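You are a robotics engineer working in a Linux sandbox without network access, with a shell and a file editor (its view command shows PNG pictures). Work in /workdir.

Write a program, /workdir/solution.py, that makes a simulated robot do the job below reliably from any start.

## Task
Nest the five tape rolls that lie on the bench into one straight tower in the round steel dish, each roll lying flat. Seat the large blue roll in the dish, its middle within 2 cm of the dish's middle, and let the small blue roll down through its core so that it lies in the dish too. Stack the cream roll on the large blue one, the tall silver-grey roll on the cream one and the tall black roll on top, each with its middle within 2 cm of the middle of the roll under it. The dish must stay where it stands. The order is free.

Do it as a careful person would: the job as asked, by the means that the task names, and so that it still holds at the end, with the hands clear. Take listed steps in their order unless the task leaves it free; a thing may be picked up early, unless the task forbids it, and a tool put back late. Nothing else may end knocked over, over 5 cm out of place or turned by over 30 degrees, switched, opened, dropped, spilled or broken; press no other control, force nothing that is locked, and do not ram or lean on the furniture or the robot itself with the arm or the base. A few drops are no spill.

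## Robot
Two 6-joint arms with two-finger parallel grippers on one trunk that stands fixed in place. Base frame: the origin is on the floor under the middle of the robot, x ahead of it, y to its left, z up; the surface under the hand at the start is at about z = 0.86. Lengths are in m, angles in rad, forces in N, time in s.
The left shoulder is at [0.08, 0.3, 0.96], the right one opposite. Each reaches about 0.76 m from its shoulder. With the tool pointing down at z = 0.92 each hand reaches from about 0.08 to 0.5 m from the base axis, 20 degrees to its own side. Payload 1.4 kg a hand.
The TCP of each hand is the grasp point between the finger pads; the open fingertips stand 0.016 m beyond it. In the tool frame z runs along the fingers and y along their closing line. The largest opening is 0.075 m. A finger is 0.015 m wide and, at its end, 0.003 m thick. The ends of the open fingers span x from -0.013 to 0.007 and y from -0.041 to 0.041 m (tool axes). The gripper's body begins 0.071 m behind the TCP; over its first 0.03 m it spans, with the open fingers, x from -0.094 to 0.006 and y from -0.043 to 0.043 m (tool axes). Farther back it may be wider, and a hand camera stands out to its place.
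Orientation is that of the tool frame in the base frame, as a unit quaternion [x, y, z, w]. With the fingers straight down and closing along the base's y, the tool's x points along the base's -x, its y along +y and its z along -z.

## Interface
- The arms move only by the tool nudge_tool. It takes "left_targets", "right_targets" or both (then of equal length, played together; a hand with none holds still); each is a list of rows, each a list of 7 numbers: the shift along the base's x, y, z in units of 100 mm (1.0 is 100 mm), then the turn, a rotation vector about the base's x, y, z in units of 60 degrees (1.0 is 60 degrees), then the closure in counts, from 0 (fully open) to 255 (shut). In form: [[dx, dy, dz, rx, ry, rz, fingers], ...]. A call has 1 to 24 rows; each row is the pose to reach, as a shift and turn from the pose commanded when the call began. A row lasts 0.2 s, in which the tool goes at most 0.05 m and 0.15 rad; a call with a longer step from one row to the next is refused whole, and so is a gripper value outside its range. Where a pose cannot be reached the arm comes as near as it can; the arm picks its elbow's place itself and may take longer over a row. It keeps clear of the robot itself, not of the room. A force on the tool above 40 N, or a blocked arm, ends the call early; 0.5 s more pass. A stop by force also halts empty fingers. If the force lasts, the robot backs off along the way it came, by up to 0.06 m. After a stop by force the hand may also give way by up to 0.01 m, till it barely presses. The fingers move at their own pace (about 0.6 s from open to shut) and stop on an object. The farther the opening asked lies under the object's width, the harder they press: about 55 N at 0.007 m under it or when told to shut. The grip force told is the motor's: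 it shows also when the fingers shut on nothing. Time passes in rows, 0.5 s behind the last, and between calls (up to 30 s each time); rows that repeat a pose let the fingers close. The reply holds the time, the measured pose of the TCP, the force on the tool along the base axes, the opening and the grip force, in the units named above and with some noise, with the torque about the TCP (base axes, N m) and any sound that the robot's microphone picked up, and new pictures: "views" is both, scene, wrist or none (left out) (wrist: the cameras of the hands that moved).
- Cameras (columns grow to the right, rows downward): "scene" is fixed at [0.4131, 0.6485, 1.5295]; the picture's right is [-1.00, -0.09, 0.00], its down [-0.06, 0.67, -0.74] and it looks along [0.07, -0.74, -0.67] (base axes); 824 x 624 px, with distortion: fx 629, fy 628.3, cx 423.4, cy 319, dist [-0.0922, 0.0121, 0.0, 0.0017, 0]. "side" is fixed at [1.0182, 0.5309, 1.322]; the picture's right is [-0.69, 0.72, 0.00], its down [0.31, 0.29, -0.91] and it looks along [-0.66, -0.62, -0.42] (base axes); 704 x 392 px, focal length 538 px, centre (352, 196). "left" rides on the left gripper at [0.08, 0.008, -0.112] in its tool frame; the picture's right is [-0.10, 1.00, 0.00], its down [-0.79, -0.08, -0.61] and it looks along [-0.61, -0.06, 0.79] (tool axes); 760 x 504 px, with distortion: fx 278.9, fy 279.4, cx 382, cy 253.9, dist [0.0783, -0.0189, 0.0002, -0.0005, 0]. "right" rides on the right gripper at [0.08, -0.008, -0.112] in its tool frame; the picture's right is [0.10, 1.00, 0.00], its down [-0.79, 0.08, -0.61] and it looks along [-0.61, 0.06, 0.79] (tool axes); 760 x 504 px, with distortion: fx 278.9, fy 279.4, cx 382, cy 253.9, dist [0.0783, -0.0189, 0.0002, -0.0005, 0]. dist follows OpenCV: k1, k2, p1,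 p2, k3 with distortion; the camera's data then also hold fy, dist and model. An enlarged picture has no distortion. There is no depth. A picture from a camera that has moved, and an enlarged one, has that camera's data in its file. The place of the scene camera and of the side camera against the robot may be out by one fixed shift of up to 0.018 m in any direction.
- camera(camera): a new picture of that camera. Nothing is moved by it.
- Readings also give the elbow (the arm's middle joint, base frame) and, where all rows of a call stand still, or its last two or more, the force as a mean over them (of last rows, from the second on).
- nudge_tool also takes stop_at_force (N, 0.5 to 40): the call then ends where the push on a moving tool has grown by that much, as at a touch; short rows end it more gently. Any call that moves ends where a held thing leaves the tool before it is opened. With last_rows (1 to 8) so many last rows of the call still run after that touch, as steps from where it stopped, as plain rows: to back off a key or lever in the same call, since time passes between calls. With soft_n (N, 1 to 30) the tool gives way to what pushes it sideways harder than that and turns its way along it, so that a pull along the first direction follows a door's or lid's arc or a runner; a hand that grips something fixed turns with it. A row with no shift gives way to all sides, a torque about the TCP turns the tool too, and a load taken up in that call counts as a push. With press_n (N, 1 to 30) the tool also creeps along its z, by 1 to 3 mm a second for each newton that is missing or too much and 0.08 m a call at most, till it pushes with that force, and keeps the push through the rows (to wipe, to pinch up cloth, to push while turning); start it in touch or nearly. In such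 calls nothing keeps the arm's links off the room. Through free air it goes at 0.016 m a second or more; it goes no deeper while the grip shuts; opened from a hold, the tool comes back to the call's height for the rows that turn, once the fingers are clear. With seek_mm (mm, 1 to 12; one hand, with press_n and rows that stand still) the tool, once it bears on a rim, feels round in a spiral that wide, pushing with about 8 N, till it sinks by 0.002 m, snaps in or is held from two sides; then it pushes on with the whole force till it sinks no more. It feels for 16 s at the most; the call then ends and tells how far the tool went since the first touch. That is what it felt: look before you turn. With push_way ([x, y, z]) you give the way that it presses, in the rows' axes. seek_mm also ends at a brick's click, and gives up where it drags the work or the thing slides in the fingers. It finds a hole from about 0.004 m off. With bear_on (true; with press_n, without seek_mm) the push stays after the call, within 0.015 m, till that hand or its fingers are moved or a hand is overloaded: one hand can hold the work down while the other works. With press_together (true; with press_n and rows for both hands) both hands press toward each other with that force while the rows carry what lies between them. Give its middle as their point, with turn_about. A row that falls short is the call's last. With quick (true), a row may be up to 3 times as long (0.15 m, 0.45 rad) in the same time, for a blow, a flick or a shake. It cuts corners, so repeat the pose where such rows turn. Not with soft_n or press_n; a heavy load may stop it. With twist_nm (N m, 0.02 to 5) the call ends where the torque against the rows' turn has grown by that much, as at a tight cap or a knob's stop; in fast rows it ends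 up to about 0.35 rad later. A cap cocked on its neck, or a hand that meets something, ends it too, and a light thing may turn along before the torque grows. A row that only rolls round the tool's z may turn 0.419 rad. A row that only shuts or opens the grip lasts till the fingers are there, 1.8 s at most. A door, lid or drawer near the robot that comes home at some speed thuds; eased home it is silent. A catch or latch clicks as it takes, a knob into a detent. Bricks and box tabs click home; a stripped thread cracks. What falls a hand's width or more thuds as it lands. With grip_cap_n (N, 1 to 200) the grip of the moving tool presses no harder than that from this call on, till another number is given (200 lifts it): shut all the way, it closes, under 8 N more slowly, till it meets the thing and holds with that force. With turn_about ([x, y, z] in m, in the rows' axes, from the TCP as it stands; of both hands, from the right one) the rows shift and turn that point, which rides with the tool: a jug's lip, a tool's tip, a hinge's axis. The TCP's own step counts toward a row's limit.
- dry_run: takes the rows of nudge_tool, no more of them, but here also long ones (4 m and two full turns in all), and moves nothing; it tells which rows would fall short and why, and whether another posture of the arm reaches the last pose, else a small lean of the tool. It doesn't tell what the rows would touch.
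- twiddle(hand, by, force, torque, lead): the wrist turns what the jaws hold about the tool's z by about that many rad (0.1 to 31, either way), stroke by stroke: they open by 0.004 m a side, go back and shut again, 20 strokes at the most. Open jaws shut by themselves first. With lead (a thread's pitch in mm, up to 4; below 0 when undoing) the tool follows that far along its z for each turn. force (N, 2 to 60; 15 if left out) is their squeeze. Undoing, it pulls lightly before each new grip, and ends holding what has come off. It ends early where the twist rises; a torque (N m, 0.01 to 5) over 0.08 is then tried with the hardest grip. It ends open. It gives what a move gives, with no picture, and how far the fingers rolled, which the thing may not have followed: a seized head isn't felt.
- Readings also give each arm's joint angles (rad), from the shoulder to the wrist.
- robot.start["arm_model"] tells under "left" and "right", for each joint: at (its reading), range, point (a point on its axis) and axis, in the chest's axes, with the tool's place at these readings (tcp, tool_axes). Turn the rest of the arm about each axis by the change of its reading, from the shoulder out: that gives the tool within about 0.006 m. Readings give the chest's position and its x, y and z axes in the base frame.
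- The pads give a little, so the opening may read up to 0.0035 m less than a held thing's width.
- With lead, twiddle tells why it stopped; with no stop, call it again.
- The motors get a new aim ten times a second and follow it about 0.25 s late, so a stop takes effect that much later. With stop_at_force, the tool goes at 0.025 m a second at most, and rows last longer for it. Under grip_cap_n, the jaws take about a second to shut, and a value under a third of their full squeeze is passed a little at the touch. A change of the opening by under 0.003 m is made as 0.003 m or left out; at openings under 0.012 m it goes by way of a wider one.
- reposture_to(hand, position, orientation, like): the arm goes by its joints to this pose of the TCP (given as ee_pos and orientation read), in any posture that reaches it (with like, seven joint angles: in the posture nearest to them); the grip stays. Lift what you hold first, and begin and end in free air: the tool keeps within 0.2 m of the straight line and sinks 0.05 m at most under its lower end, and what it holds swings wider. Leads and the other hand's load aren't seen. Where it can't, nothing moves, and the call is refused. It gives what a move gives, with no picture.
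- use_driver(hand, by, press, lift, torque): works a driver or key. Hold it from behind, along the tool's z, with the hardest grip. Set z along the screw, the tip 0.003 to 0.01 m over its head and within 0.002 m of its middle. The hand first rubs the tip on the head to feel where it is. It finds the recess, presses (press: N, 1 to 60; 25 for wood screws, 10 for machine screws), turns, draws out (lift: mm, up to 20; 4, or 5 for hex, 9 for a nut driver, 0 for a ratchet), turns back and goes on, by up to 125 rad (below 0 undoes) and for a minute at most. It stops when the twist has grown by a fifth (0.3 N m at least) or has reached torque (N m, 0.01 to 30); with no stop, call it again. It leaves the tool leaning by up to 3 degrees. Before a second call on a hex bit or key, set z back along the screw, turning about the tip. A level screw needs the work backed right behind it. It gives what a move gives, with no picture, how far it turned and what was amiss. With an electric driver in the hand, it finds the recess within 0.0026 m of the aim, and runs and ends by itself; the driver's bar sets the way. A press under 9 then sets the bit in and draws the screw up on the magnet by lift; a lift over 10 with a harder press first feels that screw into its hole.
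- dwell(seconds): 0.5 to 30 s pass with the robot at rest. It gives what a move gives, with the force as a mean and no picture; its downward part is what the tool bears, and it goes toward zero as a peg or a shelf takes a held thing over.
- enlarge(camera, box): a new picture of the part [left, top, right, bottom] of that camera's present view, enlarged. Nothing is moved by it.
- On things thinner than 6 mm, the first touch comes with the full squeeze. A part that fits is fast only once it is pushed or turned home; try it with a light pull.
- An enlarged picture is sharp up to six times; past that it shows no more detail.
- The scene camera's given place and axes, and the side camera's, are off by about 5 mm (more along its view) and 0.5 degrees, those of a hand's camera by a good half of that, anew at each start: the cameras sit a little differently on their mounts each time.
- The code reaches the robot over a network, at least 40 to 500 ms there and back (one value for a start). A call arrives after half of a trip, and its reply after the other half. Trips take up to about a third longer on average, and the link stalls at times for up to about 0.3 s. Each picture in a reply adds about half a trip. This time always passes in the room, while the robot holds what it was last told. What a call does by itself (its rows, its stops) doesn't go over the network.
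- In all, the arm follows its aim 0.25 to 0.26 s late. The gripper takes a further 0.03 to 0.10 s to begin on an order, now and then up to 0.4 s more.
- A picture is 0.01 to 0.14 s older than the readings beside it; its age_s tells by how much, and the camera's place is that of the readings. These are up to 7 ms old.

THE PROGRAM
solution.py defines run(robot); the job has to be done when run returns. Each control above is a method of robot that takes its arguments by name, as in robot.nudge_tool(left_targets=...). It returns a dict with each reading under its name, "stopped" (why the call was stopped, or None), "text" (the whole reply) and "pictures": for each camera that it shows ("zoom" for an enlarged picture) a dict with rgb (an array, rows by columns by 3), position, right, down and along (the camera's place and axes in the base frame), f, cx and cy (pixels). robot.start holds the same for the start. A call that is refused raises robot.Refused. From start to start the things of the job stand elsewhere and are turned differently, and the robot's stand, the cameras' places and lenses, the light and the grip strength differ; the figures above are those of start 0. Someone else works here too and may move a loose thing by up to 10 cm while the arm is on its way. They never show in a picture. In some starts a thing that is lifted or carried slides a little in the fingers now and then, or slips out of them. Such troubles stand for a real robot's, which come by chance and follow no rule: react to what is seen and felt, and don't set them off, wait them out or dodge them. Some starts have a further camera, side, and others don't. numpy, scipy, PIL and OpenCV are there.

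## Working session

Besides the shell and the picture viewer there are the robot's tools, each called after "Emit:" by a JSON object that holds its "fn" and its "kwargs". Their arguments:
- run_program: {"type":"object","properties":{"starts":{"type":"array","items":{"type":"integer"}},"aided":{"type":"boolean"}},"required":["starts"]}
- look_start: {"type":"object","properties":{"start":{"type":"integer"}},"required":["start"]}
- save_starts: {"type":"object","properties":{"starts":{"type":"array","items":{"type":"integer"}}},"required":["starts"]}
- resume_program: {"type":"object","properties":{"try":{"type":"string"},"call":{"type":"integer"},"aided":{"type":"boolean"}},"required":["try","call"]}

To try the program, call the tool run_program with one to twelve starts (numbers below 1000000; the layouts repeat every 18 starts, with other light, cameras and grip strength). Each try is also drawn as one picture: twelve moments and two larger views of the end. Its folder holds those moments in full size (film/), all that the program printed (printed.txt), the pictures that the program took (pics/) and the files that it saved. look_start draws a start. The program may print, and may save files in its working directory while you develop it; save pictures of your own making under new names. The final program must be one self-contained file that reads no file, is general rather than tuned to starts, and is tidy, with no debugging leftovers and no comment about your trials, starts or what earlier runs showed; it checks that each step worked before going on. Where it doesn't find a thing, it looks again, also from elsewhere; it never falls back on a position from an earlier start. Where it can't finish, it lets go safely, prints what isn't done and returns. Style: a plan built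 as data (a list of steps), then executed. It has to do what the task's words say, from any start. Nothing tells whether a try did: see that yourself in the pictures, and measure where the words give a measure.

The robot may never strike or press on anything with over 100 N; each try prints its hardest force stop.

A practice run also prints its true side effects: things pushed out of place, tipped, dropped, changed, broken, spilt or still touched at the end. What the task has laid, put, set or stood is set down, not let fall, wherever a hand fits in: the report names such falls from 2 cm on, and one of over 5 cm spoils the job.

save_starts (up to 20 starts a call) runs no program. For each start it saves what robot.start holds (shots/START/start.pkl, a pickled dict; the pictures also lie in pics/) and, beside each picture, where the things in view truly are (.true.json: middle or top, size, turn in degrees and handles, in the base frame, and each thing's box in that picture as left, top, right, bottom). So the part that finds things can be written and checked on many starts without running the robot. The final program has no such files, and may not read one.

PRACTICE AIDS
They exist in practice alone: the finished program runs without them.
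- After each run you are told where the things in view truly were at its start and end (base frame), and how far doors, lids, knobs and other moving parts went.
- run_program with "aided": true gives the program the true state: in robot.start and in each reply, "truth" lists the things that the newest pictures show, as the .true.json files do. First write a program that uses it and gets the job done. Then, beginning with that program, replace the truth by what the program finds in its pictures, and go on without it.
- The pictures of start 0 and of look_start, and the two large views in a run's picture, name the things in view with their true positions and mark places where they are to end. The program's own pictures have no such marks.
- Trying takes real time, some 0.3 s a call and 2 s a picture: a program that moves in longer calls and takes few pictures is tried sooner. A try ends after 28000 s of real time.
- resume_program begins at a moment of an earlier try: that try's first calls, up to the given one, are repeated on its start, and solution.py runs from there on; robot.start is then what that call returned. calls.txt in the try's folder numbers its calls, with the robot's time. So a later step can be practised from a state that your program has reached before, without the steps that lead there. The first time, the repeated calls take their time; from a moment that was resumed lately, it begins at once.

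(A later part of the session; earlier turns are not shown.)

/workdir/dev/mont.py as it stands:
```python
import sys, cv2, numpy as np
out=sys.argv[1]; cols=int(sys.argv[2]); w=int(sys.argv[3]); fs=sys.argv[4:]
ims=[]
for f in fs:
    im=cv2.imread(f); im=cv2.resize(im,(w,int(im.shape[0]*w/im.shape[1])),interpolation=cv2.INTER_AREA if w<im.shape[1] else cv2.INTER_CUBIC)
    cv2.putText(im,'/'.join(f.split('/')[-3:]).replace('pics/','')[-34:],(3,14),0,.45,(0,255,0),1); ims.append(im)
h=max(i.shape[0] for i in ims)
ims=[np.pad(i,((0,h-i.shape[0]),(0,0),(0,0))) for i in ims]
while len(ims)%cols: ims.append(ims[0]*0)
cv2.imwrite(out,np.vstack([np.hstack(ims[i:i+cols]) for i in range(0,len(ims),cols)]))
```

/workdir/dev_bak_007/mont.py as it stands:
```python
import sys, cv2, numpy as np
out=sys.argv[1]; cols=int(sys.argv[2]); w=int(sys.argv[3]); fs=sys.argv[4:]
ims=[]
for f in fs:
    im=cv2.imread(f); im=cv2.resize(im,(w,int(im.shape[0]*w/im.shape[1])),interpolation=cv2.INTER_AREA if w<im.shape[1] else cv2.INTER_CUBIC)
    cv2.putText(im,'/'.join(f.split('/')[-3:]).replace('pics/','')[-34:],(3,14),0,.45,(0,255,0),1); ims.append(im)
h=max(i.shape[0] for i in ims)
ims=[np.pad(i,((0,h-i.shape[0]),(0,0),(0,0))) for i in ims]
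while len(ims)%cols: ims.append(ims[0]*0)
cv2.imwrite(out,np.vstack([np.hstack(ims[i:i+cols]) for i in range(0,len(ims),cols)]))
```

Emit:
{"fn": "run_program", "kwargs": {"starts": [2,3,5,6,7,10], "aided": true}}

```text
start 2: the program ran to its end; ended at 273 s after 146 calls; force stops 0; side effects: none; picture: runs/009_start2/film.png
truly, at the start (base frame, m): masking tape middle [0.484, -0.099, 0.872], turned -93.0 degrees; screw dish middle [0.54, 0.05, 0.881], turned -90.0 degrees; insulating tape middle [0.662, -0.19, 0.869], turned 24.0 degrees; masking tape middle [0.468, 0.245, 0.872], turned -10.0 degrees; duct tape middle [0.61, 0.33, 0.884], turned -90.0 degrees; duct tape middle [0.672, -0.35, 0.884], turned 20.0 degrees; 3 x 8 mm tapping screw middle [0.717, -0.084, 0.862], turned 15.0 degrees; 3 x 8 mm flange screw middle [0.724, -0.082, 0.863], turned 158.0 degrees; 3 x 8 mm tapping screw middle [0.702, -0.055, 0.862], turned -12.0 degrees; input selector middle [0.725, -0.52, 0.891], turned to -55.0 degrees (shut -55.0, open 55.0); 3 x 4 mm tapping screw middle [0.722, -0.071, 0.863], turned -90.0 degrees; 3 x 6 mm flange screw middle [0.705, -0.038, 0.862], turned 58.0 degrees; wire basket middle [0.535, 0.64, 0.897], turned -90.0 degrees; drip tray middle [0.535, 0.64, 0.868], turned -90.0 degrees; 3 x 6 mm countersunk screw middle [0.698, -0.023, 0.862], turned 124.0 degrees; 2.5 x 6 mm tapping screw middle [0.714, -0.044, 0.862], turned -37.0 degrees
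truly, at the end (base frame, m): masking tape middle [0.544, 0.049, 0.886], turned -91.0 degrees; screw dish middle [0.54, 0.05, 0.881], turned -90.0 degrees; insulating tape middle [0.544, 0.052, 0.883], turned 46.0 degrees; masking tape middle [0.543, 0.05, 0.911], turned -57.0 degrees; duct tape middle [0.541, 0.052, 0.948], turned -133.0 degrees; duct tape middle [0.539, 0.054, 0.996], turned 39.0 degrees; wire basket middle [0.535, 0.64, 0.897], turned -90.0 degrees; drip tray middle [0.535, 0.64, 0.868], turned -90.0 degrees
truly, parts that move: input selector turns from -55 (shut) to 55 (open) degrees: -55 at the start, -55 to -55 on the way, -55 at the end; joint cross turns from -40 (shut) to 40 (open) degrees: -30.9 at the start, -30.9 to -30.9 on the way, -30.9 at the end; joint yoke turns from -40 (shut) to 40 (open) degrees: 2.2 at the start, 2.2 to 2.2 on the way, 2.2 at the end; outer nylon roller turns from 0 (shut) to 360 (open) degrees: 0 at the start, 0 to 0 on the way, 0 at the end; bath start key slides from 0 (shut) to 2 (open) mm: -0 at the start, -0 to -0 on the way, -0 at the end; volume knob turns from -135 (shut) to 135 (open) degrees: -135 at the start, -135 to -135 on the way, -135 at the end; test key slides from 0 (shut) to 2 (open) mm: -0 at the start, -0 to -0 on the way, -0 at the end
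Setback: the large blue roll isn't where it was.
The tower stands in the dish.

start 3: the program ran to its end; ended at 329 s after 136 calls; force stops 0; side effects: none; picture: runs/009_start3/film.png
truly, at the start (base frame, m): masking tape middle [0.511, -0.157, 0.872], turned 46.0 degrees; screw dish middle [0.542, 0.09, 0.881], turned -135.0 degrees; insulating tape middle [0.666, -0.198, 0.869], turned -105.0 degrees; masking tape middle [0.502, 0.315, 0.872], turned -18.0 degrees; duct tape middle [0.66, 0.33, 0.884], turned -90.0 degrees; duct tape middle [0.592, -0.315, 0.884], turned 8.0 degrees; drive pulley middle [0.75, 0.185, 0.867], turned -90.0 degrees; sponge middle [0.76, 0.38, 0.876]; felt oil applicator middle [0.53, -0.66, 0.886], turned -90.0 degrees; brass gear middle [0.78, 0.24, 0.866], turned -90.0 degrees; wire basket middle [0.585, 0.64, 0.897], turned -90.0 degrees; drip tray middle [0.585, 0.64, 0.868], turned -90.0 degrees; stripped tape transport middle [0.765, 0.1, 0.868], turned -87.0 degrees; 3 x 10 mm flange screw middle [0.785, -0.123, 0.863], turned 41.0 degrees; 3 x 8 mm tapping screw middle [0.767, -0.084, 0.862], turned 15.0 degrees; push rivet middle [0.774, -0.094, 0.863], turned -37.0 degrees
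truly, at the end (base frame, m): masking tape middle [0.543, 0.092, 0.886], turned 66.0 degrees; screw dish middle [0.542, 0.09, 0.881], turned -135.0 degrees; insulating tape middle [0.544, 0.088, 0.883], turned -80.0 degrees; masking tape middle [0.543, 0.089, 0.911], turned -60.0 degrees; duct tape middle [0.545, 0.089, 0.948], turned -131.0 degrees; duct tape middle [0.548, 0.09, 0.996], turned 56.0 degrees
truly, parts that move: input selector turns from -55 (shut) to 55 (open) degrees: -55 at the start, -55 to -55 on the way, -55 at the end; bath start key slides from 0 (shut) to 2 (open) mm: -0 at the start, -0 to -0 on the way, -0 at the end; bath lid turns from 0 (shut) to 100 (open) degrees: -0 at the start, -0 to -0 on the way, -0 at the end; bath timer turns from -45 (shut) to 45 (open) degrees: 0 at the start, 0 to 0 on the way, 0 at the end
The tower stands in the dish.

start 5: the program ran to its end; ended at 1824 s after 589 calls; force stops 0; side effects: chest masking tape tipped; dish on the floor; chest masking tape on the floor; chest insulating tape on the floor; dish was pushed out of place; dish was dropped, not set down; picture: runs/009_start5/film.png
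truly, at the start (base frame, m): masking tape middle [0.456, -0.261, 0.872], turned -126.0 degrees; screw dish middle [0.539, 0.015, 0.881], turned -5.0 degrees; insulating tape middle [0.642, -0.148, 0.869], turned -50.0 degrees; masking tape middle [0.513, 0.173, 0.872], turned 1.0 degrees; duct tape middle [0.531, 0.319, 0.884], turned -12.0 degrees; duct tape middle [0.52, -0.422, 0.884], turned -177.0 degrees; sponge middle [0.71, 0.33, 0.876]; wire basket middle [0.535, 0.59, 0.897], turned -90.0 degrees; drip tray middle [0.535, 0.59, 0.868], turned -90.0 degrees; drive pulley middle [0.7, 0.135, 0.867], turned -90.0 degrees; brass gear middle [0.73, 0.19, 0.866], turned -90.0 degrees; bath start key middle [0.698, 0.515, 0.901], slid to -0.0 (shut 0.0, open 0.002); nylon pinion middle [0.76, 0.125, 0.866], turned -90.0 degrees; stripped tape transport middle [0.715, 0.05, 0.868], turned -87.0 degrees; bath timer middle [0.692, 0.61, 0.895], turned to 0.0 degrees (shut -45.0, open 45.0); 3 x 10 mm flange screw middle [0.735, -0.173, 0.863], turned 41.0 degrees
truly, at the end (base frame, m): masking tape middle [0.39, 0.13, 0.012], turned -135.0 degrees; screw dish middle [0.591, 0.158, 0.021], turned -6.0 degrees; insulating tape middle [0.393, 0.124, 0.009], turned 104.0 degrees; masking tape middle [0.501, 0.213, 0.872], turned -26.0 degrees; duct tape middle [0.531, 0.32, 0.884], turned -12.0 degrees; duct tape middle [0.52, -0.422, 0.884], turned -177.0 degrees; wire basket middle [0.535, 0.59, 0.897], turned -90.0 degrees; drip tray middle [0.535, 0.59, 0.868], turned -90.0 degrees
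truly, parts that move: bath start key slides from 0 (shut) to 2 (open) mm: -0 at the start, -0 to -0 on the way, -0 at the end; bath timer turns from -45 (shut) to 45 (open) degrees: 0 at the start, 0 to 0 on the way, 0 at the end; joint cross turns from -40 (shut) to 40 (open) degrees: -30.9 at the start, -30.9 to -30.9 on the way, -30.9 at the end; joint yoke turns from -40 (shut) to 40 (open) degrees: 2.2 at the start, 2.2 to 2.2 on the way, 2.2 at the end
Setback: the large blue roll isn't where it was.
Setback: the fingers don't get round the wall of the small blue roll.
Setback: the dish is nowhere to be seen.
Setback: the dish is nowhere to be seen.
Setback: the dish is nowhere to be seen.
Setback: the dish is nowhere to be seen.
Setback: the dish is nowhere to be seen.
Setback: the dish is nowhere to be seen.
Setback: the dish is nowhere to be seen.
Setback: the dish is nowhere to be seen.
Setback: the dish is nowhere to be seen.
Setback: the dish is nowhere to be seen.
Setback: the dish is nowhere to be seen.
Setback: the dish is nowhere to be seen.
Setback: the dish is nowhere to be seen.
Setback: the dish is nowhere to be seen.
Setback: the dish is nowhere to be seen.
Setback: the dish is nowhere to be seen.
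Setback: the dish is nowhere to be seen.
Setback: the dish is nowhere to be seen.
Setback: the dish is nowhere to be seen.
Setback: the dish is nowhere to be seen.
Not done: the large blue roll isn't seated in the dish.
Not done: the small blue roll isn't seated in the large blue roll.
Not done: the cream roll isn't seated on the large blue roll.
Not done: the silver-grey roll isn't seated on the cream roll.
Not done: the black roll isn't seated on the silver-grey roll.

start 6: the program ran to its end; ended at 327 s after 152 calls; force stops 0; side effects: none; picture: runs/009_start6/film.png
truly, at the start (base frame, m): masking tape middle [0.448, -0.143, 0.872], turned 174.0 degrees; screw dish middle [0.511, 0.123, 0.881], turned 5.0 degrees; insulating tape middle [0.496, -0.026, 0.869], turned -171.0 degrees; masking tape middle [0.455, 0.336, 0.872], turned 141.0 degrees; duct tape middle [0.61, 0.38, 0.884], turned -90.0 degrees; duct tape middle [0.605, -0.323, 0.884], turned -129.0 degrees; felt oil applicator middle [0.48, -0.61, 0.886], turned -90.0 degrees; input selector middle [0.725, -0.47, 0.891], turned to -55.0 degrees (shut -55.0, open 55.0); flat screwdriver middle [0.675, -0.58, 0.875], turned -87.0 degrees; drive pulley middle [0.7, 0.235, 0.867], turned -90.0 degrees; tin of oiled felt middle [0.58, -0.655, 0.866], turned -90.0 degrees; volume knob middle [0.725, -0.535, 0.891], turned to -135.0 degrees (shut -135.0, open 135.0); 3 x 10 mm flange screw middle [0.735, -0.073, 0.863], turned 41.0 degrees; 3 x 8 mm tapping screw middle [0.744, -0.08, 0.862], turned -37.0 degrees; push rivet middle [0.724, -0.044, 0.863], turned -37.0 degrees; 3 x 8 mm tapping screw middle [0.717, -0.034, 0.862], turned 15.0 degrees
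truly, at the end (base frame, m): masking tape middle [0.512, 0.125, 0.886], turned -155.0 degrees; screw dish middle [0.511, 0.123, 0.881], turned 5.0 degrees; insulating tape middle [0.512, 0.121, 0.883], turned -155.0 degrees; masking tape middle [0.514, 0.124, 0.911], turned 114.0 degrees; duct tape middle [0.51, 0.121, 0.948], turned -133.0 degrees; duct tape middle [0.509, 0.123, 0.996], turned -83.0 degrees; felt oil applicator middle [0.48, -0.61, 0.886], turned -90.0 degrees
truly, parts that move: input selector turns from -55 (shut) to 55 (open) degrees: -55 at the start, -55 to -55 on the way, -55 at the end; volume knob turns from -135 (shut) to 135 (open) degrees: -135 at the start, -135 to -135 on the way, -135 at the end; bath start key slides from 0 (shut) to 2 (open) mm: -0 at the start, -0 to -0 on the way, -0 at the end; bath lid turns from 0 (shut) to 100 (open) degrees: -0 at the start, -0 to -0 on the way, -0 at the end; bath timer turns from -45 (shut) to 45 (open) degrees: 0 at the start, 0 to 0 on the way, 0 at the end; test key slides from 0 (shut) to 2 (open) mm: -0 at the start, -0 to -0 on the way, -0 at the end; outer nylon roller turns from 0 (shut) to 360 (open) degrees: 0 at the start, 0 to 0 on the way, 0 at the end; joint yoke turns from -40 (shut) to 40 (open) degrees: 2.2 at the start, 2.2 to 2.2 on the way, 2.2 at the end
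The tower stands in the dish.

start 7: the program ran to its end; ended at 406 s after 210 calls; force stops 0; side effects: none; picture: runs/009_start7/film.png
truly, at the start (base frame, m): masking tape middle [0.484, -0.289, 0.872], turned 14.0 degrees; screw dish middle [0.497, -0.024, 0.881], turned -84.0 degrees; insulating tape middle [0.595, -0.153, 0.869], turned -2.0 degrees; masking tape middle [0.471, 0.188, 0.872], turned 122.0 degrees; duct tape middle [0.526, 0.374, 0.884], turned -69.0 degrees; duct tape middle [0.674, -0.29, 0.884], turned -32.0 degrees; felt oil applicator middle [0.48, -0.71, 0.886], turned -90.0 degrees; sponge middle [0.71, 0.33, 0.876]; wire basket middle [0.535, 0.59, 0.897], turned -90.0 degrees; drip tray middle [0.535, 0.59, 0.868], turned -90.0 degrees; tin of oiled felt middle [0.58, -0.755, 0.866], turned -90.0 degrees; drive pulley middle [0.7, 0.135, 0.867], turned -90.0 degrees; brass gear middle [0.73, 0.19, 0.866], turned -90.0 degrees; flat screwdriver middle [0.675, -0.68, 0.875], turned -87.0 degrees; bath start key middle [0.698, 0.515, 0.901], slid to -0.0 (shut 0.0, open 0.002); input selector middle [0.725, -0.57, 0.891], turned to -55.0 degrees (shut -55.0, open 55.0)
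truly, at the end (base frame, m): masking tape middle [0.499, -0.022, 0.886], turned 38.0 degrees; screw dish middle [0.501, -0.026, 0.881], turned -89.0 degrees; masking tape middle [0.505, -0.024, 0.911], turned 22.0 degrees; duct tape middle [0.504, -0.027, 0.948], turned -115.0 degrees; duct tape middle [0.507, -0.024, 0.996], turned 0.0 degrees; wire basket middle [0.535, 0.59, 0.897], turned -90.0 degrees; drip tray middle [0.535, 0.59, 0.868], turned -90.0 degrees
truly, parts that move: bath start key slides from 0 (shut) to 2 (open) mm: -0 at the start, -0 to -0 on the way, -0 at the end; input selector turns from -55 (shut) to 55 (open) degrees: -55 at the start, -55 to -55 on the way, -55 at the end; vice screw bar turns from 0 (shut) to 200 (open) degrees: 0 at the start, 0 to 0 on the way, 0 at the end; vice jaw slides from 0 (shut) to 80 (open) mm: 0 at the start, 0 to 0 on the way, 0 at the end; bath timer turns from -45 (shut) to 45 (open) degrees: 0 at the start, 0 to 0 on the way, 0 at the end; bath lid turns from 0 (shut) to 100 (open) degrees: -0 at the start, -0 to -0 on the way, -0 at the end; joint yoke turns from -40 (shut) to 40 (open) degrees: 2.2 at the start, 2.2 to 2.2 on the way, 2.2 at the end
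Setback: the large blue roll isn't where it was.
Setback: the right arm was stopped: stopped in row 8 (right hand): the held thing left the tool; the commanded pose is now the measured one.
Setback: the cream roll isn't where it was.
The tower stands in the dish.

start 10: the program ran to its end; ended at 469 s after 198 calls; force stops 0; side effects: none; picture: runs/009_start10/film.png
truly, at the start (base frame, m): masking tape middle [0.486, -0.16, 0.872], turned -157.0 degrees; screw dish middle [0.543, 0.119, 0.881], turned 166.0 degrees; insulating tape middle [0.635, -0.096, 0.869], turned 23.0 degrees; masking tape middle [0.449, 0.285, 0.872], turned 10.0 degrees; duct tape middle [0.586, 0.444, 0.884], turned 79.0 degrees; duct tape middle [0.677, -0.234, 0.884], turned -80.0 degrees; felt oil applicator middle [0.48, -0.61, 0.886], turned -90.0 degrees; input selector middle [0.725, -0.47, 0.891], turned to -55.0 degrees (shut -55.0, open 55.0); flat screwdriver middle [0.675, -0.58, 0.875], turned -87.0 degrees; tin of oiled felt middle [0.58, -0.655, 0.866], turned -90.0 degrees; drive pulley middle [0.7, 0.235, 0.867], turned -90.0 degrees; volume knob middle [0.725, -0.535, 0.891], turned to -135.0 degrees (shut -135.0, open 135.0); 3 x 10 mm flange screw middle [0.735, -0.073, 0.863], turned 41.0 degrees; push rivet middle [0.724, -0.044, 0.863], turned -37.0 degrees; 3 x 8 mm tapping screw middle [0.717, -0.034, 0.862], turned 15.0 degrees; 3 x 8 mm flange screw middle [0.724, -0.032, 0.863], turned 158.0 degrees
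truly, at the end (base frame, m): masking tape middle [0.539, 0.118, 0.886], turned -144.0 degrees; screw dish middle [0.543, 0.119, 0.881], turned 166.0 degrees; insulating tape middle [0.54, 0.114, 0.883], turned 102.0 degrees; masking tape middle [0.541, 0.115, 0.911], turned -9.0 degrees; duct tape middle [0.541, 0.114, 0.948], turned 41.0 degrees; duct tape middle [0.542, 0.116, 0.996], turned -1.0 degrees; felt oil applicator middle [0.48, -0.61, 0.886], turned -90.0 degrees
truly, parts that move: input selector turns from -55 (shut) to 55 (open) degrees: -55 at the start, -55 to -55 on the way, -55 at the end; volume knob turns from -135 (shut) to 135 (open) degrees: -135 at the start, -135 to -135 on the way, -135 at the end; bath start key slides from 0 (shut) to 2 (open) mm: -0 at the start, -0 to -0 on the way, -0 at the end; bath lid turns from 0 (shut) to 100 (open) degrees: -0 at the start, -0 to -0 on the way, -0 at the end; bath timer turns from -45 (shut) to 45 (open) degrees: 0 at the start, 0 to 0 on the way, 0 at the end; test key slides from 0 (shut) to 2 (open) mm: -0 at the start, -0 to -0 on the way, -0 at the end; outer nylon roller turns from 0 (shut) to 360 (open) degrees: 0 at the start, 0 to 0 on the way, 0 at the end; joint yoke turns from -40 (shut) to 40 (open) degrees: 2.2 at the start, 2.2 to 2.2 on the way, 2.2 at the end
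Setback: the right arm was stopped: stopped in row 7 (right hand): the held thing left the tool; the commanded pose is now the measured one.
Setback: the right arm was stopped: stopped in row 5 (right hand): the held thing left the tool; the commanded pose is now the measured one.
The tower stands in the dish.
```

```bash
cd /workdir; python3 dev/dig.py '009_*' | cut -c1-700
```

```text
009_start10 
  11 large l45: [down 8 calls] drop3 t1 
  39 small r50: !!49 the right arm was stopped: stopped in row 7 (right hand): the held thi 
  60 small r50: !!70 the right arm was stopped: stopped in row 5 (right hand): the held thi 
  80 small r50: [down 8 calls] drop1 t0 F16@100 
  109 cream l30: [down 5 calls] drop1 t0 
  130 silve l35: [down 4 calls] drop2 t1 
  151 black r45: NO#117(let_ black e0.60 c1.0 m1.9) [down 6 calls] drop2 t2 
  176 black l45: [down 5 calls] drop2 t1
009_start2 
  11 large r40: NO#8(take large e0.00 c0.0 m-0.0) !!14 the large blue roll isn't where it was NO#12(surv large e0.00 c0.0 m-0.0) 
  23 large r35: [down 8 calls] drop2 t2 
  51 small r45: [down 7 calls] drop5 t1 
  79 cream l35: [down 5 calls] drop1 t1 
  100 silve l35: [down 5 calls] drop2 t1 
  122 black r50: NO#98(put black e0.45 c1.0 m0.0) [down 3 calls] drop1 t0
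009_start3 
  11 large r45: OK#16(let_ dish e0.69 c1.0 m1.2) [down 7 calls] drop2 t1 
  39 small r45: [down 6 calls] drop3 t1 
  67 cream l30: [down 6 calls] drop1 t1 
  91 silve l45: NO#69(pick silve e0.59 c1.0 m1.2) NO#70(pick silve e0.00 c0.0 m-0.0) OK#71(put silve e0.68 c1.0 m2.0) NO#72(put silve e0.65 c1.0 m1.6) [down 6 calls] drop2 t1 
  115 black r55: OK#85(pick black e0.71 c1.0 m2.0) [down 3 calls] drop3 t1
009_start5 
  11 large r35: OK#7(take dish e0.71 c1.0 m1.8) NO#8(take large e0.00 c0.0 m-0.0) !!14 the large blue roll isn't where it was NO#12(surv large e0.00 c0.0 m-0.0) 
  23 large r35: OK#23(let_ dish e0.68 c1.0 m0.9) [down 7 calls] drop4 t1 
  49 small r45: OK#38(pick small e0.71 c0.7 m2.0) NO#49(let_ small e0.00 c0.0 m-0.0) NO#54(let_ small e0.00 c0.0 m-0.0) NO#57(let_ small* e0.00 c0.0 m-0.0) [down 9 calls] drop1 t1 
  81 small l35: OK#67(take small* e0.70 c0.9 m2.4) OK#68(take small* e0.70 c0.9 m2.5) F16@88 OK#69(take small* e0.70 c0.9 m2.4) F20@89 !!89 the fingers don't get round the wall of the small blue roll NO#71(surv dish* e0.00 c0.0 m-0.0) NO#74(surv small e0.00 c0.0 m-0.0) NO#75(surv large e0.00 c0.0 m-0.0) NO#76(surv cream e0.00 c0.0 m-0.0) NO#78(surv small e0.50 c1.0 m0.6) NO#79(surv small e0.46 c0.0 m0.1) NO#80(surv large e0.00 c0.0 m-0.0) NO#81(surv small e0.51 c0.0 m0.3) NO#82(surv large e0.00 c0.0 m-0.0) NO#83(surv dish* e0.00 c0.0 m-0.0) NO#84(surv small e0.00 c0.0 m-0.0) NO#85(surv large e0.00 c0.0 m-0.0) NO#86(surv small e0.66 c1.0 m1.5) NO#87(surv small e0.62 c1.0 m1.3) NO#88(surv larg
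009_start6 
  11 large l40: [down 8 calls] drop2 t1 
  40 small l30: [down 7 calls] drop1 t0 
  67 cream l30: [down 5 calls] drop2 t1 
  89 silve l30: [down 6 calls] drop2 t1 
  112 black r30: [down 3 calls] drop1 t1 OK#96(surv dish* e0.90 c0.5 m1.1) 
  131 black l35: [down 4 calls] drop2 t1 OK#112(surv dish* e0.92 c0.5 m1.1)
009_start7 
  11 large r30: [down 6 calls] drop5 t1 
  35 small r30: [down 7 calls] drop1 t1 
  63 cream l35: [down 4 calls] drop2 t0 
  85 silve l35: [down 4 calls] drop2 t1 NO#77(surv silve e0.00 c0.0 m-0.0) NO#84(surv dish* e0.72 c1.0 m0.2) NO#85(surv silve e0.00 c0.0 m-0.0) 
  113 cream r30: NO#95(put large* e0.70 c1.0 m0.5) !!123 the large blue roll isn't where it was !!125 the right arm was stopped: stopped in row 8 (right hand): the held thi NO#97(surv silve e0.00 c0.0 m-0.0) NO#101(surv cream e0.00 c0.0 m-0.0) 
  137 cream r30: NO#105(pick cream e0.53 c0.7 m1.1) !!139 the cream roll isn't where it was OK#106(surv dish* e0.68 c1.0 m1.3) 
  147 cream r30: [down 5 calls] drop2 t1 
  168 silve r40: [down 5 calls] drop2 t2 
  191 black r45: jump#152(black 0 -1 10) NO#155(let_ black e0.66 c1.0 m2.8) [down 4 calls] drop2 t1
```

```bash
cd /workdir; awk '($1>=69 && $1<=95)' runs/009_start5/log.txt | grep -v "NO d \[0 0 0\]" | cut -c1-175; python3 dev/mont.py /tmp/m.png 3 600 runs/009_start5/fits/0{60,61,62,66,69,71}.jpg
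```

```text
69   move r 5 ask [-0 -1 -13] got [0 -0 -12] z897 F2 gap 14.5/255  
69 RELEASE right  0.007
69 TRUE drop1 t1
70   move r 5 ask [0 0 0] got [0 0 -0] z897 F3 gap 21.6/182  
71   move r 9 ask [0 0 42] got [-2 -1 22] z919 F2 gap 21.6/182  
71 CLEAR_HANDS
72   move r 8 ask [0 0 70] got [2 1 79] z998 F9 gap 21.6/182  
73   move r 24 ask [-306 -296 -26] got [-304 -295 -20] z978 F2 gap 21.6/182  
74   move r 2 ask [0 0 0] got [0 0 0] z978 F2 gap 21.6/182  
74 SURVEY
76   fit#58 dish* e0.92 c0.7 m2.3 OK d [-2 5 -7] ax [-0.  0.] err [7 -0 -7] T[539 15 902] t0
77   fit#59 silve e0.96 c1.0 m8.6 OK d [0 -1 1] ax [-0.4 -0.4] err [9 -5 1] T[531 319 908] t0
78   fit#60 black e0.96 c1.0 m9.2 OK d [-2 1 -6] ax [-0.6 -0.4] err [8 -5 -6] T[520 -422 908] t0
79   fit#61 large* e0.97 c1.0 m7.3 OK d [2 -6 8] ax [-0.6 -0.4] err [10 -9 7] T[541 14 898] t0
80   fit#62 small* e0.97 c1.0 m6.7 OK d [2 -5 12] ax [-1.3 -0.1] err [12 -12 12] T[538 20 892] t0
81   fit#63 cream e0.94 c1.0 m8.3 OK d [0 -0 1] ax [-0.6 -0.7] err [9 -5 1] T[513 173 884] t0
81    -> {'dish': '[548 9 902]', 'silve': '[540 316 908]', 'black': '[530 -427 908]', 'large': '[550 9 898]', 'small': '[550 8 904]', 'cream': '[522 168 885]'}
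81 ROUTE small 
81    -> left pitch 35 hold [-2 -23 7] effort [29] to [550 9 892]
81 PICK left small 
81 TAKE_BEARINGS left
82   move l 21 ask [216 -245 -6] got [213 -242 -5] z974 F6 gap 75.0/0  
82   fit#64 dish* e0.86 c0.9 m1.9 OK d [-12 7 -13] ax [ 1.2 -1.1] err [-3 1 -13] T[539 15 902] t0
82    -> bias [-10 5 -11] twist [ 0.3 -1.5 -0.2]
83   move l 5 ask [0 0 0] got [2 -2 0] z974 F2 gap 25.7/168  
84   move l 8 ask [64 -12 -13] got [57 -13 -14] z960 F5 gap 25.7/168  
84   fit#65 small* e0.84 c0.9 m4.2 OK d [-2 10 -8] ax [ 0.2 -0.2] err [10 -2 3] T[538 20 892] t0
85   move l 7 ask [18 3 -42] got [23 2 -38] z922 F3 gap 25.7/168  
85   fit#66 small* e0.78 c0.8 m3.1 OK d [-0 -0 -0] ax [ 0.5 -0.3] err [10 -2 12] T[538 20 892] t0
86   move l 6 ask [-4 0 -32] got [5 -3 -13] z909 F7 gap 25.7/168  
86   fit#67 small* e0.70 c0.9 m2.4 OK d [1 -3 -1] ax [0.2 0.1] err [11 -3 11] T[539 18 892] t0
87   move l 5 ask [-8 -0 -21] got [-1 -2 -1] z908 F11 gap 25.7/168  
87   fit#68 small* e0.70 c0.9 m2.5 OK d [-1 -1 -1] ax [ 0. -0.] err [10 -5 11] T[539 18 892] t0
88   move l 5 ask [-8 0 -21] got [-0 -1 -1] z907 F16 gap 25.7/168  
88   fit#69 small* e0.70 c0.9 m2.4 OK d [-1 -1 -1] ax [0.1 0.1] err [9 -5 10] T[539 18 894] t0
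89   move l 5 ask [-8 0 -21] got [0 -0 -1] z906 F20 gap 25.7/168  
89   fit#70 small* e0.72 c0.9 m2.7 OK d [-0 -0 -1] ax [ 0.2 -0.2] err [8 -5 10] T[540 18 894] t0
89 TROUBLE the fingers don't get round the wall of the small blue roll
89 CLEAR_HANDS
90   move l 8 ask [0 0 70] got [-14 5 5] z911 F7 gap 25.7/168  
91   move l 4 ask [0 0 9] got [-6 2 1] z912 F6 gap 25.7/168  
92   move l 24 ask [-294 258 35] got [-307 261 20] z932 F4 gap 25.7/168  heard: thud, thud
92 SURVEY
95   fit#72 silve e0.92 c1.0 m7.8 OK d [1 0 1] ax [-0.5 -0.4] err [10 -4 1] T[531 320 908] t0
```

View /tmp/m.png

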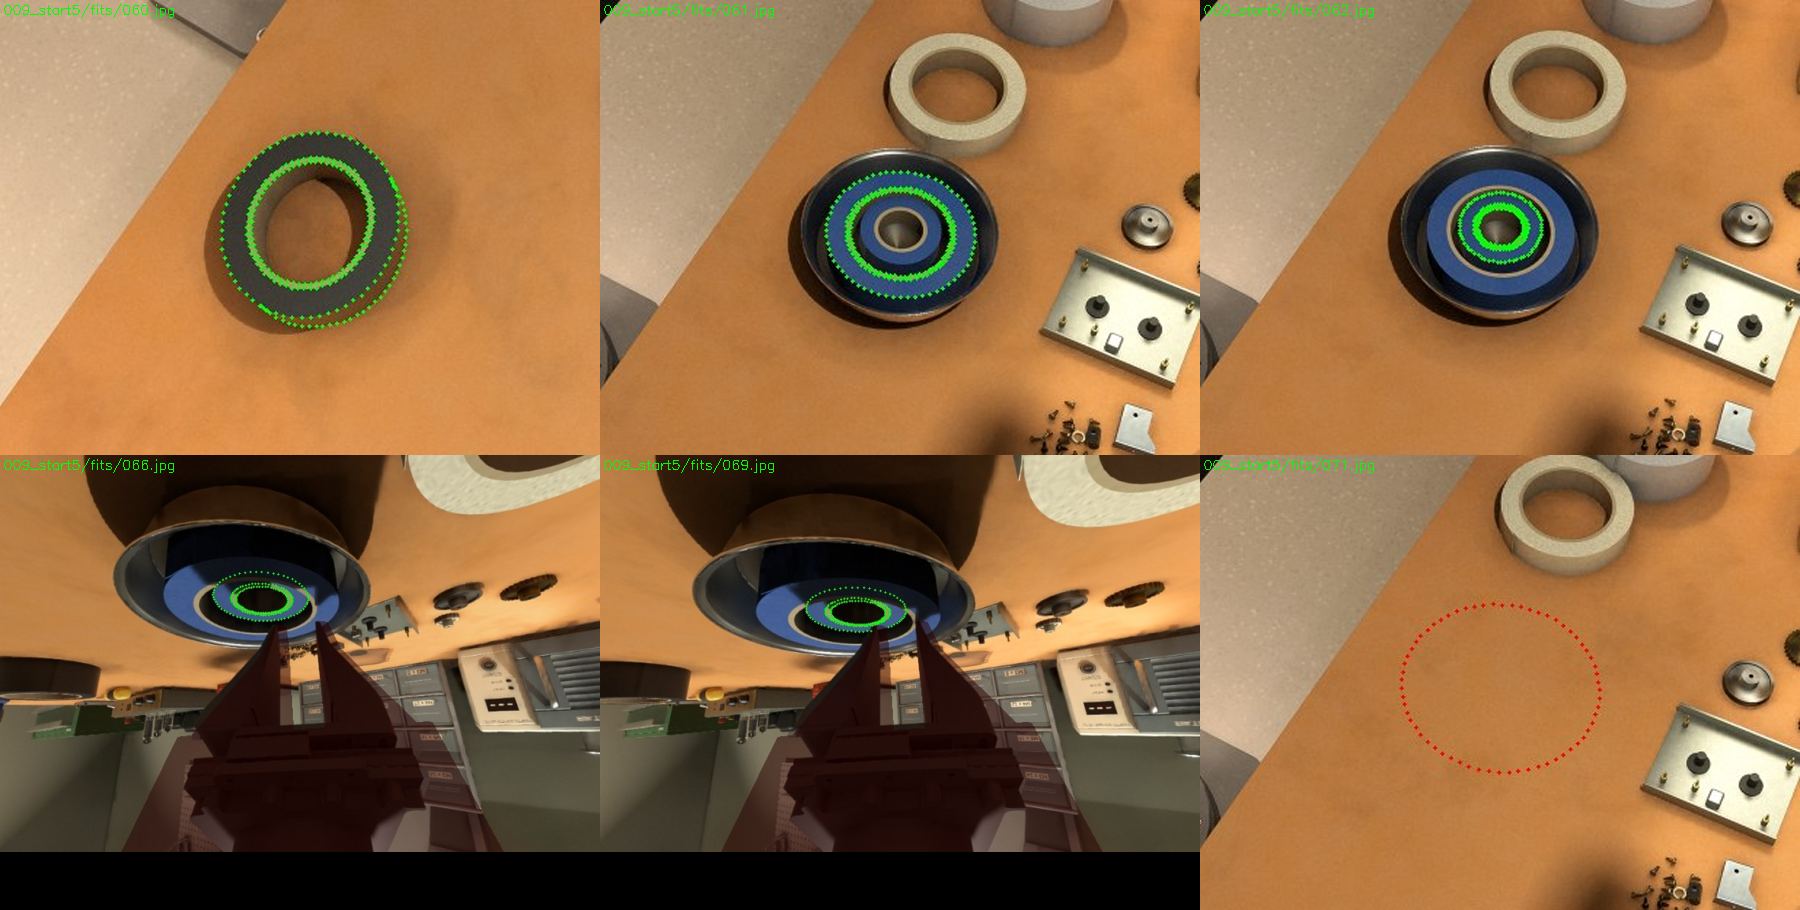

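```bash
cd /workdir; awk '($1>=99 && $1<=126)' runs/009_start7/log.txt | cut -c1-175; python3 dev/mont.py /tmp/m.png 3 600 runs/009_start7/fits/0{76,77,80,84,85,95}.jpg
```

```text
99   move l 4 ask [1 -1 -6] got [2 -1 -4] z956 F8 gap 19.2/255  
99   fit#75 silve e0.82 c0.7 m3.8 OK d [0 -0 0] ax [-0.4  0.4] err [6 7 -2] T[493 -23 973] t1 hold [-9 -45 -6] [34.5  0.9]
99 RELEASE left  0.014
99 TRUE drop2 t1
100   move l 5 ask [0 0 0] got [-1 -1 -1] z956 F0 gap 33.3/142  left hand out of reach, approached as far as the arm can: row 1 (row 1: the arm can't take that pose from this 
101   move l 10 ask [0 0 53] got [7 -4 82] z1038 F2 gap 33.3/142  
101 CLEAR_HANDS
102   move l 24 ask [-268 277 -73] got [-265 278 -85] z953 F3 gap 33.3/142  
102 SURVEY
104   fit#76 dish* e0.91 c0.9 m1.6 OK d [-2 3 -5] ax [-0. -0.] err [3 8 -5] T[498 -24 902] t0
105   fit#77 silve e0.00 c0.0 m-0.0 NO d [0 0 0] ax [0. 0.] err [64 -61 33] T[435 45 938] t37
106   fit#78 cream e0.89 c1.0 m7.5 OK d [12 -12 -4] ax [-0.2  0. ] err [4 9 -5] T[506 -36 924] t0
107   fit#79 black e0.95 c1.0 m8.9 OK d [-1 1 -4] ax [-0.3  0. ] err [4 8 -4] T[674 -290 908] t0
107   fit#80 silve e0.83 c1.0 m6.5 OK d [11 -10 -31] ax [-0.4  0.6] err [74 -71 -21] T[435 45 938] t37
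108   fit#81 silve e0.84 c1.0 m6.8 OK d [-1 2 -4] ax [ 0.2 -0. ] err [73 -69 -25] T[435 45 938] t37
108   fit#82 silve e0.83 c1.0 m6.5 OK d [6 -7 -32] ax [-0.7  0.3] err [74 -71 -22] T[435 45 938] t37
109   fit#83 silve e0.84 c1.0 m6.8 OK d [-1 1 -2] ax [ 0.2 -0. ] err [73 -70 -25] T[435 45 938] t37
111   fit#84 dish* e0.72 c1.0 m0.2 NO d [-6 10 9] ax [-0.  0.] err [-1 15 9] T[498 -24 902] t0
112   fit#85 silve e0.00 c0.0 m-0.0 NO d [0 0 0] ax [0. 0.] err [64 -61 33] T[435 45 938] t37
112   fit#86 silve e0.82 c1.0 m5.1 OK d [5 6 -17] ax [-0.5  0.2] err [68 -55 -7] T[435 45 938] t37
113   fit#87 silve e0.79 c1.0 m4.7 OK d [0 -0 0] ax [-0.1 -0. ] err [69 -55 -7] T[435 45 938] t37
113    -> {'dish': '[503 -19 902]', 'cream': '[512 -29 923]', 'small': '[503 -19 892]', 'large': '[499 -14 898]', 'black': '[678 -283 908]', 'silve': '[504 -10 931]'}
113 ROUTE cream 
113    -> right pitch 30 hold [-3 -46 3] effort [44] to [499 -14 923]
113 PICK right cream 
114   move r 5 ask [0 0 0] got [-2 -0 -1] z972 F2 gap 30.1/153  
115   move r 24 ask [230 309 19] got [230 309 20] z992 F8 gap 30.1/153  
115   fit#88 cream e0.82 c0.9 m6.1 OK d [-2 0 -1] ax [0.7 0.4] err [4 7 -1] T[506 -36 924] t0
116   move r 18 ask [-17 -31 -33] got [-19 -30 -35] z957 F6 gap 30.1/153  
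116   fit#89 cream e0.90 c0.9 m7.1 OK d [8 1 1] ax [ 0.1 -1.5] err [12 8 1] T[506 -36 924] t0
117   move r 4 ask [10 -1 3] got [9 -2 4] z961 F8 gap 30.1/153  
117   fit#90 cream e0.89 c0.9 m6.7 OK d [0 -1 -1] ax [-0.1  0. ] err [12 7 -1] T[506 -36 924] t0
118   move r 6 ask [1 -0 -33] got [1 0 -29] z932 F1 gap 30.1/153  
118   fit#91 cream e0.88 c0.7 m5.0 OK d [-0 0 -0] ax [-0.1  0. ] err [12 7 -1] T[506 -36 924] t0
119   move r 4 ask [-1 -0 -5] got [0 0 -4] z928 F3 gap 30.1/153  
119   fit#92 cream e0.89 c0.7 m5.0 OK d [-0 0 -0] ax [0.  0.1] err [12 7 -1] T[506 -36 924] t0
120   move r 5 ask [0 0 0] got [-2 2 -1] z927 F2 gap 17.3/255  
121   move r 7 ask [0 0 40] got [-2 -3 31] z958 F5 gap 17.3/255  
121   fit#93 cream e0.91 c0.7 m5.6 OK d [2 -3 0] ax [1.  0.3] err [13 8 -1] T[506 -43 954] t1 hold [0 -51 -1] [30.   0.5]
121 PUT right cream
122   move r 5 ask [0 0 25] got [0 -0 25] z983 F6 gap 17.3/255  
123   move r 14 ask [33 1 -16] got [34 0 -15] z968 F3 gap 17.3/255  
123   fit#94 cream e0.90 c0.8 m5.8 OK d [0 1 -0] ax [0.5 0.6] err [5 7 -1] T[513 -78 965] t1 hold [0 -50 -0] [30.   0.4]
123   fit#95 large* e0.70 c1.0 m0.5 NO d [-1 -3 -19] ax [-0.4 -0.3] err [-1 5 -19] T[499 -22 898] t0
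123 TROUBLE the large blue roll isn't where it was
123 CLEAR_HANDS
123 PUT_DOWN right 
124   move r 4 ask [0 0 14] got [-0 -0 14] z981 F7 gap 17.3/255  
125   move r 15 ask [-16 -208 -58] got [-6 -130 -60] z922 F2 gap 0.0/255 stopped in row 8 (right hand): the held thing left the tool; the commanded pose is now the measured on
125 TROUBLE the right arm was stopped: stopped in row 8 (right hand): the held thing left the tool; the commanded pose is now the measured one
125 CLEAR_HANDS
126   move r 5 ask [0 0 0] got [0 -0 0] z922 F2 gap 12.2/214  
```

View /tmp/m.png

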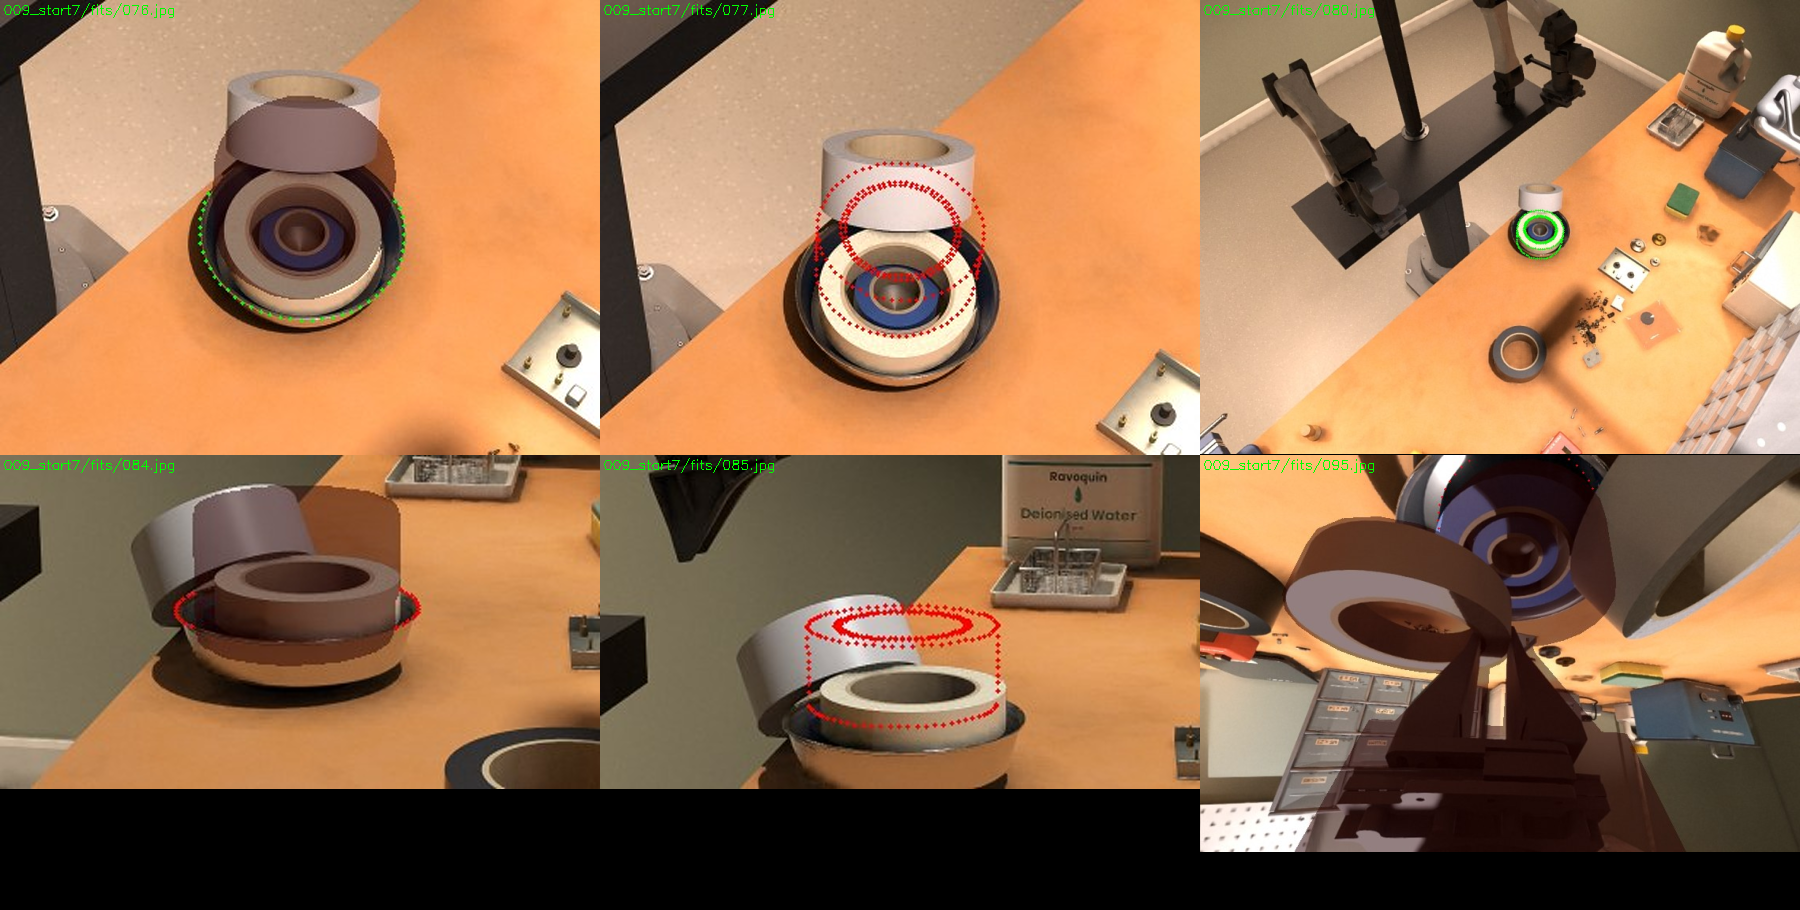

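```bash
cd /workdir; awk '($1>=94 && $1<=101)' runs/009_start7/log.txt | grep -v fit | cut -c1-400; grep -h -o "out of reach.*" runs/00[89]*/log.txt | cut -c1-250 | sort | uniq -c; grep -c "out of reach" runs/00[89]*/log.txt; sed -n 99,104p runs/009_start7/calls.txt; ls runs/009_start7/film; grep -h "heard" runs/00[89]*/log.txt | cut -c1-200
```

```text
94   move l 24 ask [-23 -446 71] got [-17 -438 87] z1009 F4 gap 19.2/255  
95   move l 3 ask [0 0 0] got [-1 0 -2] z1007 F4 gap 19.2/255  
95 LET_DOWN left  -0.3627 
96   move l 10 ask [17 48 -8] got [14 46 -21] z986 F5 gap 19.2/255  
97   move l 5 ask [3 1 -14] got [3 2 -14] z972 F7 gap 19.2/255  
98   move l 5 ask [0 -0 -13] got [-0 0 -11] z961 F5 gap 19.2/255  
99   move l 4 ask [1 -1 -6] got [2 -1 -4] z956 F8 gap 19.2/255  
99 RELEASE left  0.014
99 TRUE drop2 t1
100   move l 5 ask [0 0 0] got [-1 -1 -1] z956 F0 gap 33.3/142  left hand out of reach, approached as far as the arm can: row 1 (row 1: the arm can't take that pose from this posture; short by 0.0 m and 0.07 rad)
101   move l 10 ask [0 0 53] got [7 -4 82] z1038 F2 gap 33.3/142  
101 CLEAR_HANDS
      1 out of reach, approached as far as the arm can: row 1 (row 1: the arm can't take that pose from this posture; short by 0.0 m and 0.07 rad)
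runs/008_start1/log.txt:0
runs/008_start14/log.txt:0
runs/008_start4/log.txt:0
runs/009_start10/log.txt:0
runs/009_start2/log.txt:0
runs/009_start3/log.txt:0
runs/009_start5/log.txt:0
runs/009_start6/log.txt:0
runs/009_start7/log.txt:1
99 194.5 s nudge_tool
100 196.6 s nudge_tool
101 199.1 s nudge_tool
102 204.5 s nudge_tool
103 204.6 s camera
104 204.8 s enlarge
00_0s.png
01_16s.png
02_48s.png
03_72s.png
04_98s.png
05_122s.png
06_160s.png
07_205s.png
08_242s.png
09_287s.png
10_360s.png
11_406s.png
92   move l 24 ask [-294 258 35] got [-307 261 20] z932 F4 gap 25.7/168  heard: thud, thud
```

```bash
cd /workdir; cat > solution.py <<'E'
import numpy as np, cv2
def show(robot, r, tag):
    print(tag, r['left_ee_pos'], r['left_orientation'], r['left_joint angles'], [ (t['name'],t['centre'],t['tilt']) for t in (r.get('truth') or []) if t['name']=='duct tape'])
    p=robot.enlarge(camera='side',box=[250,80,470,260]); cv2.imwrite(f'{tag}.png',p['pictures']['zoom']['rgb'][:,:,::-1])
    print([ (t['name'],t['centre'],t['tilt']) for t in (p.get('truth') or []) if t['name']=='duct tape'])
def run(robot):
    show(robot, robot.start, 'a')
    n=7; sh=[k/n for k in range(1,n)]+[(n-1+s)/n for s in (.6,.9,1,1)]
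    for k,part in enumerate((sh[:3],sh[3:])):
        z0=0 if k==0 else sh[2]
        r=robot.nudge_tool(left_targets=[[0,0,0.53*(s-z0),0,0,0,142] for s in part],views='wrist'); print(r['text'][:300]); show(robot,r,'bc'[k])
E
```

```text
(no output)
```

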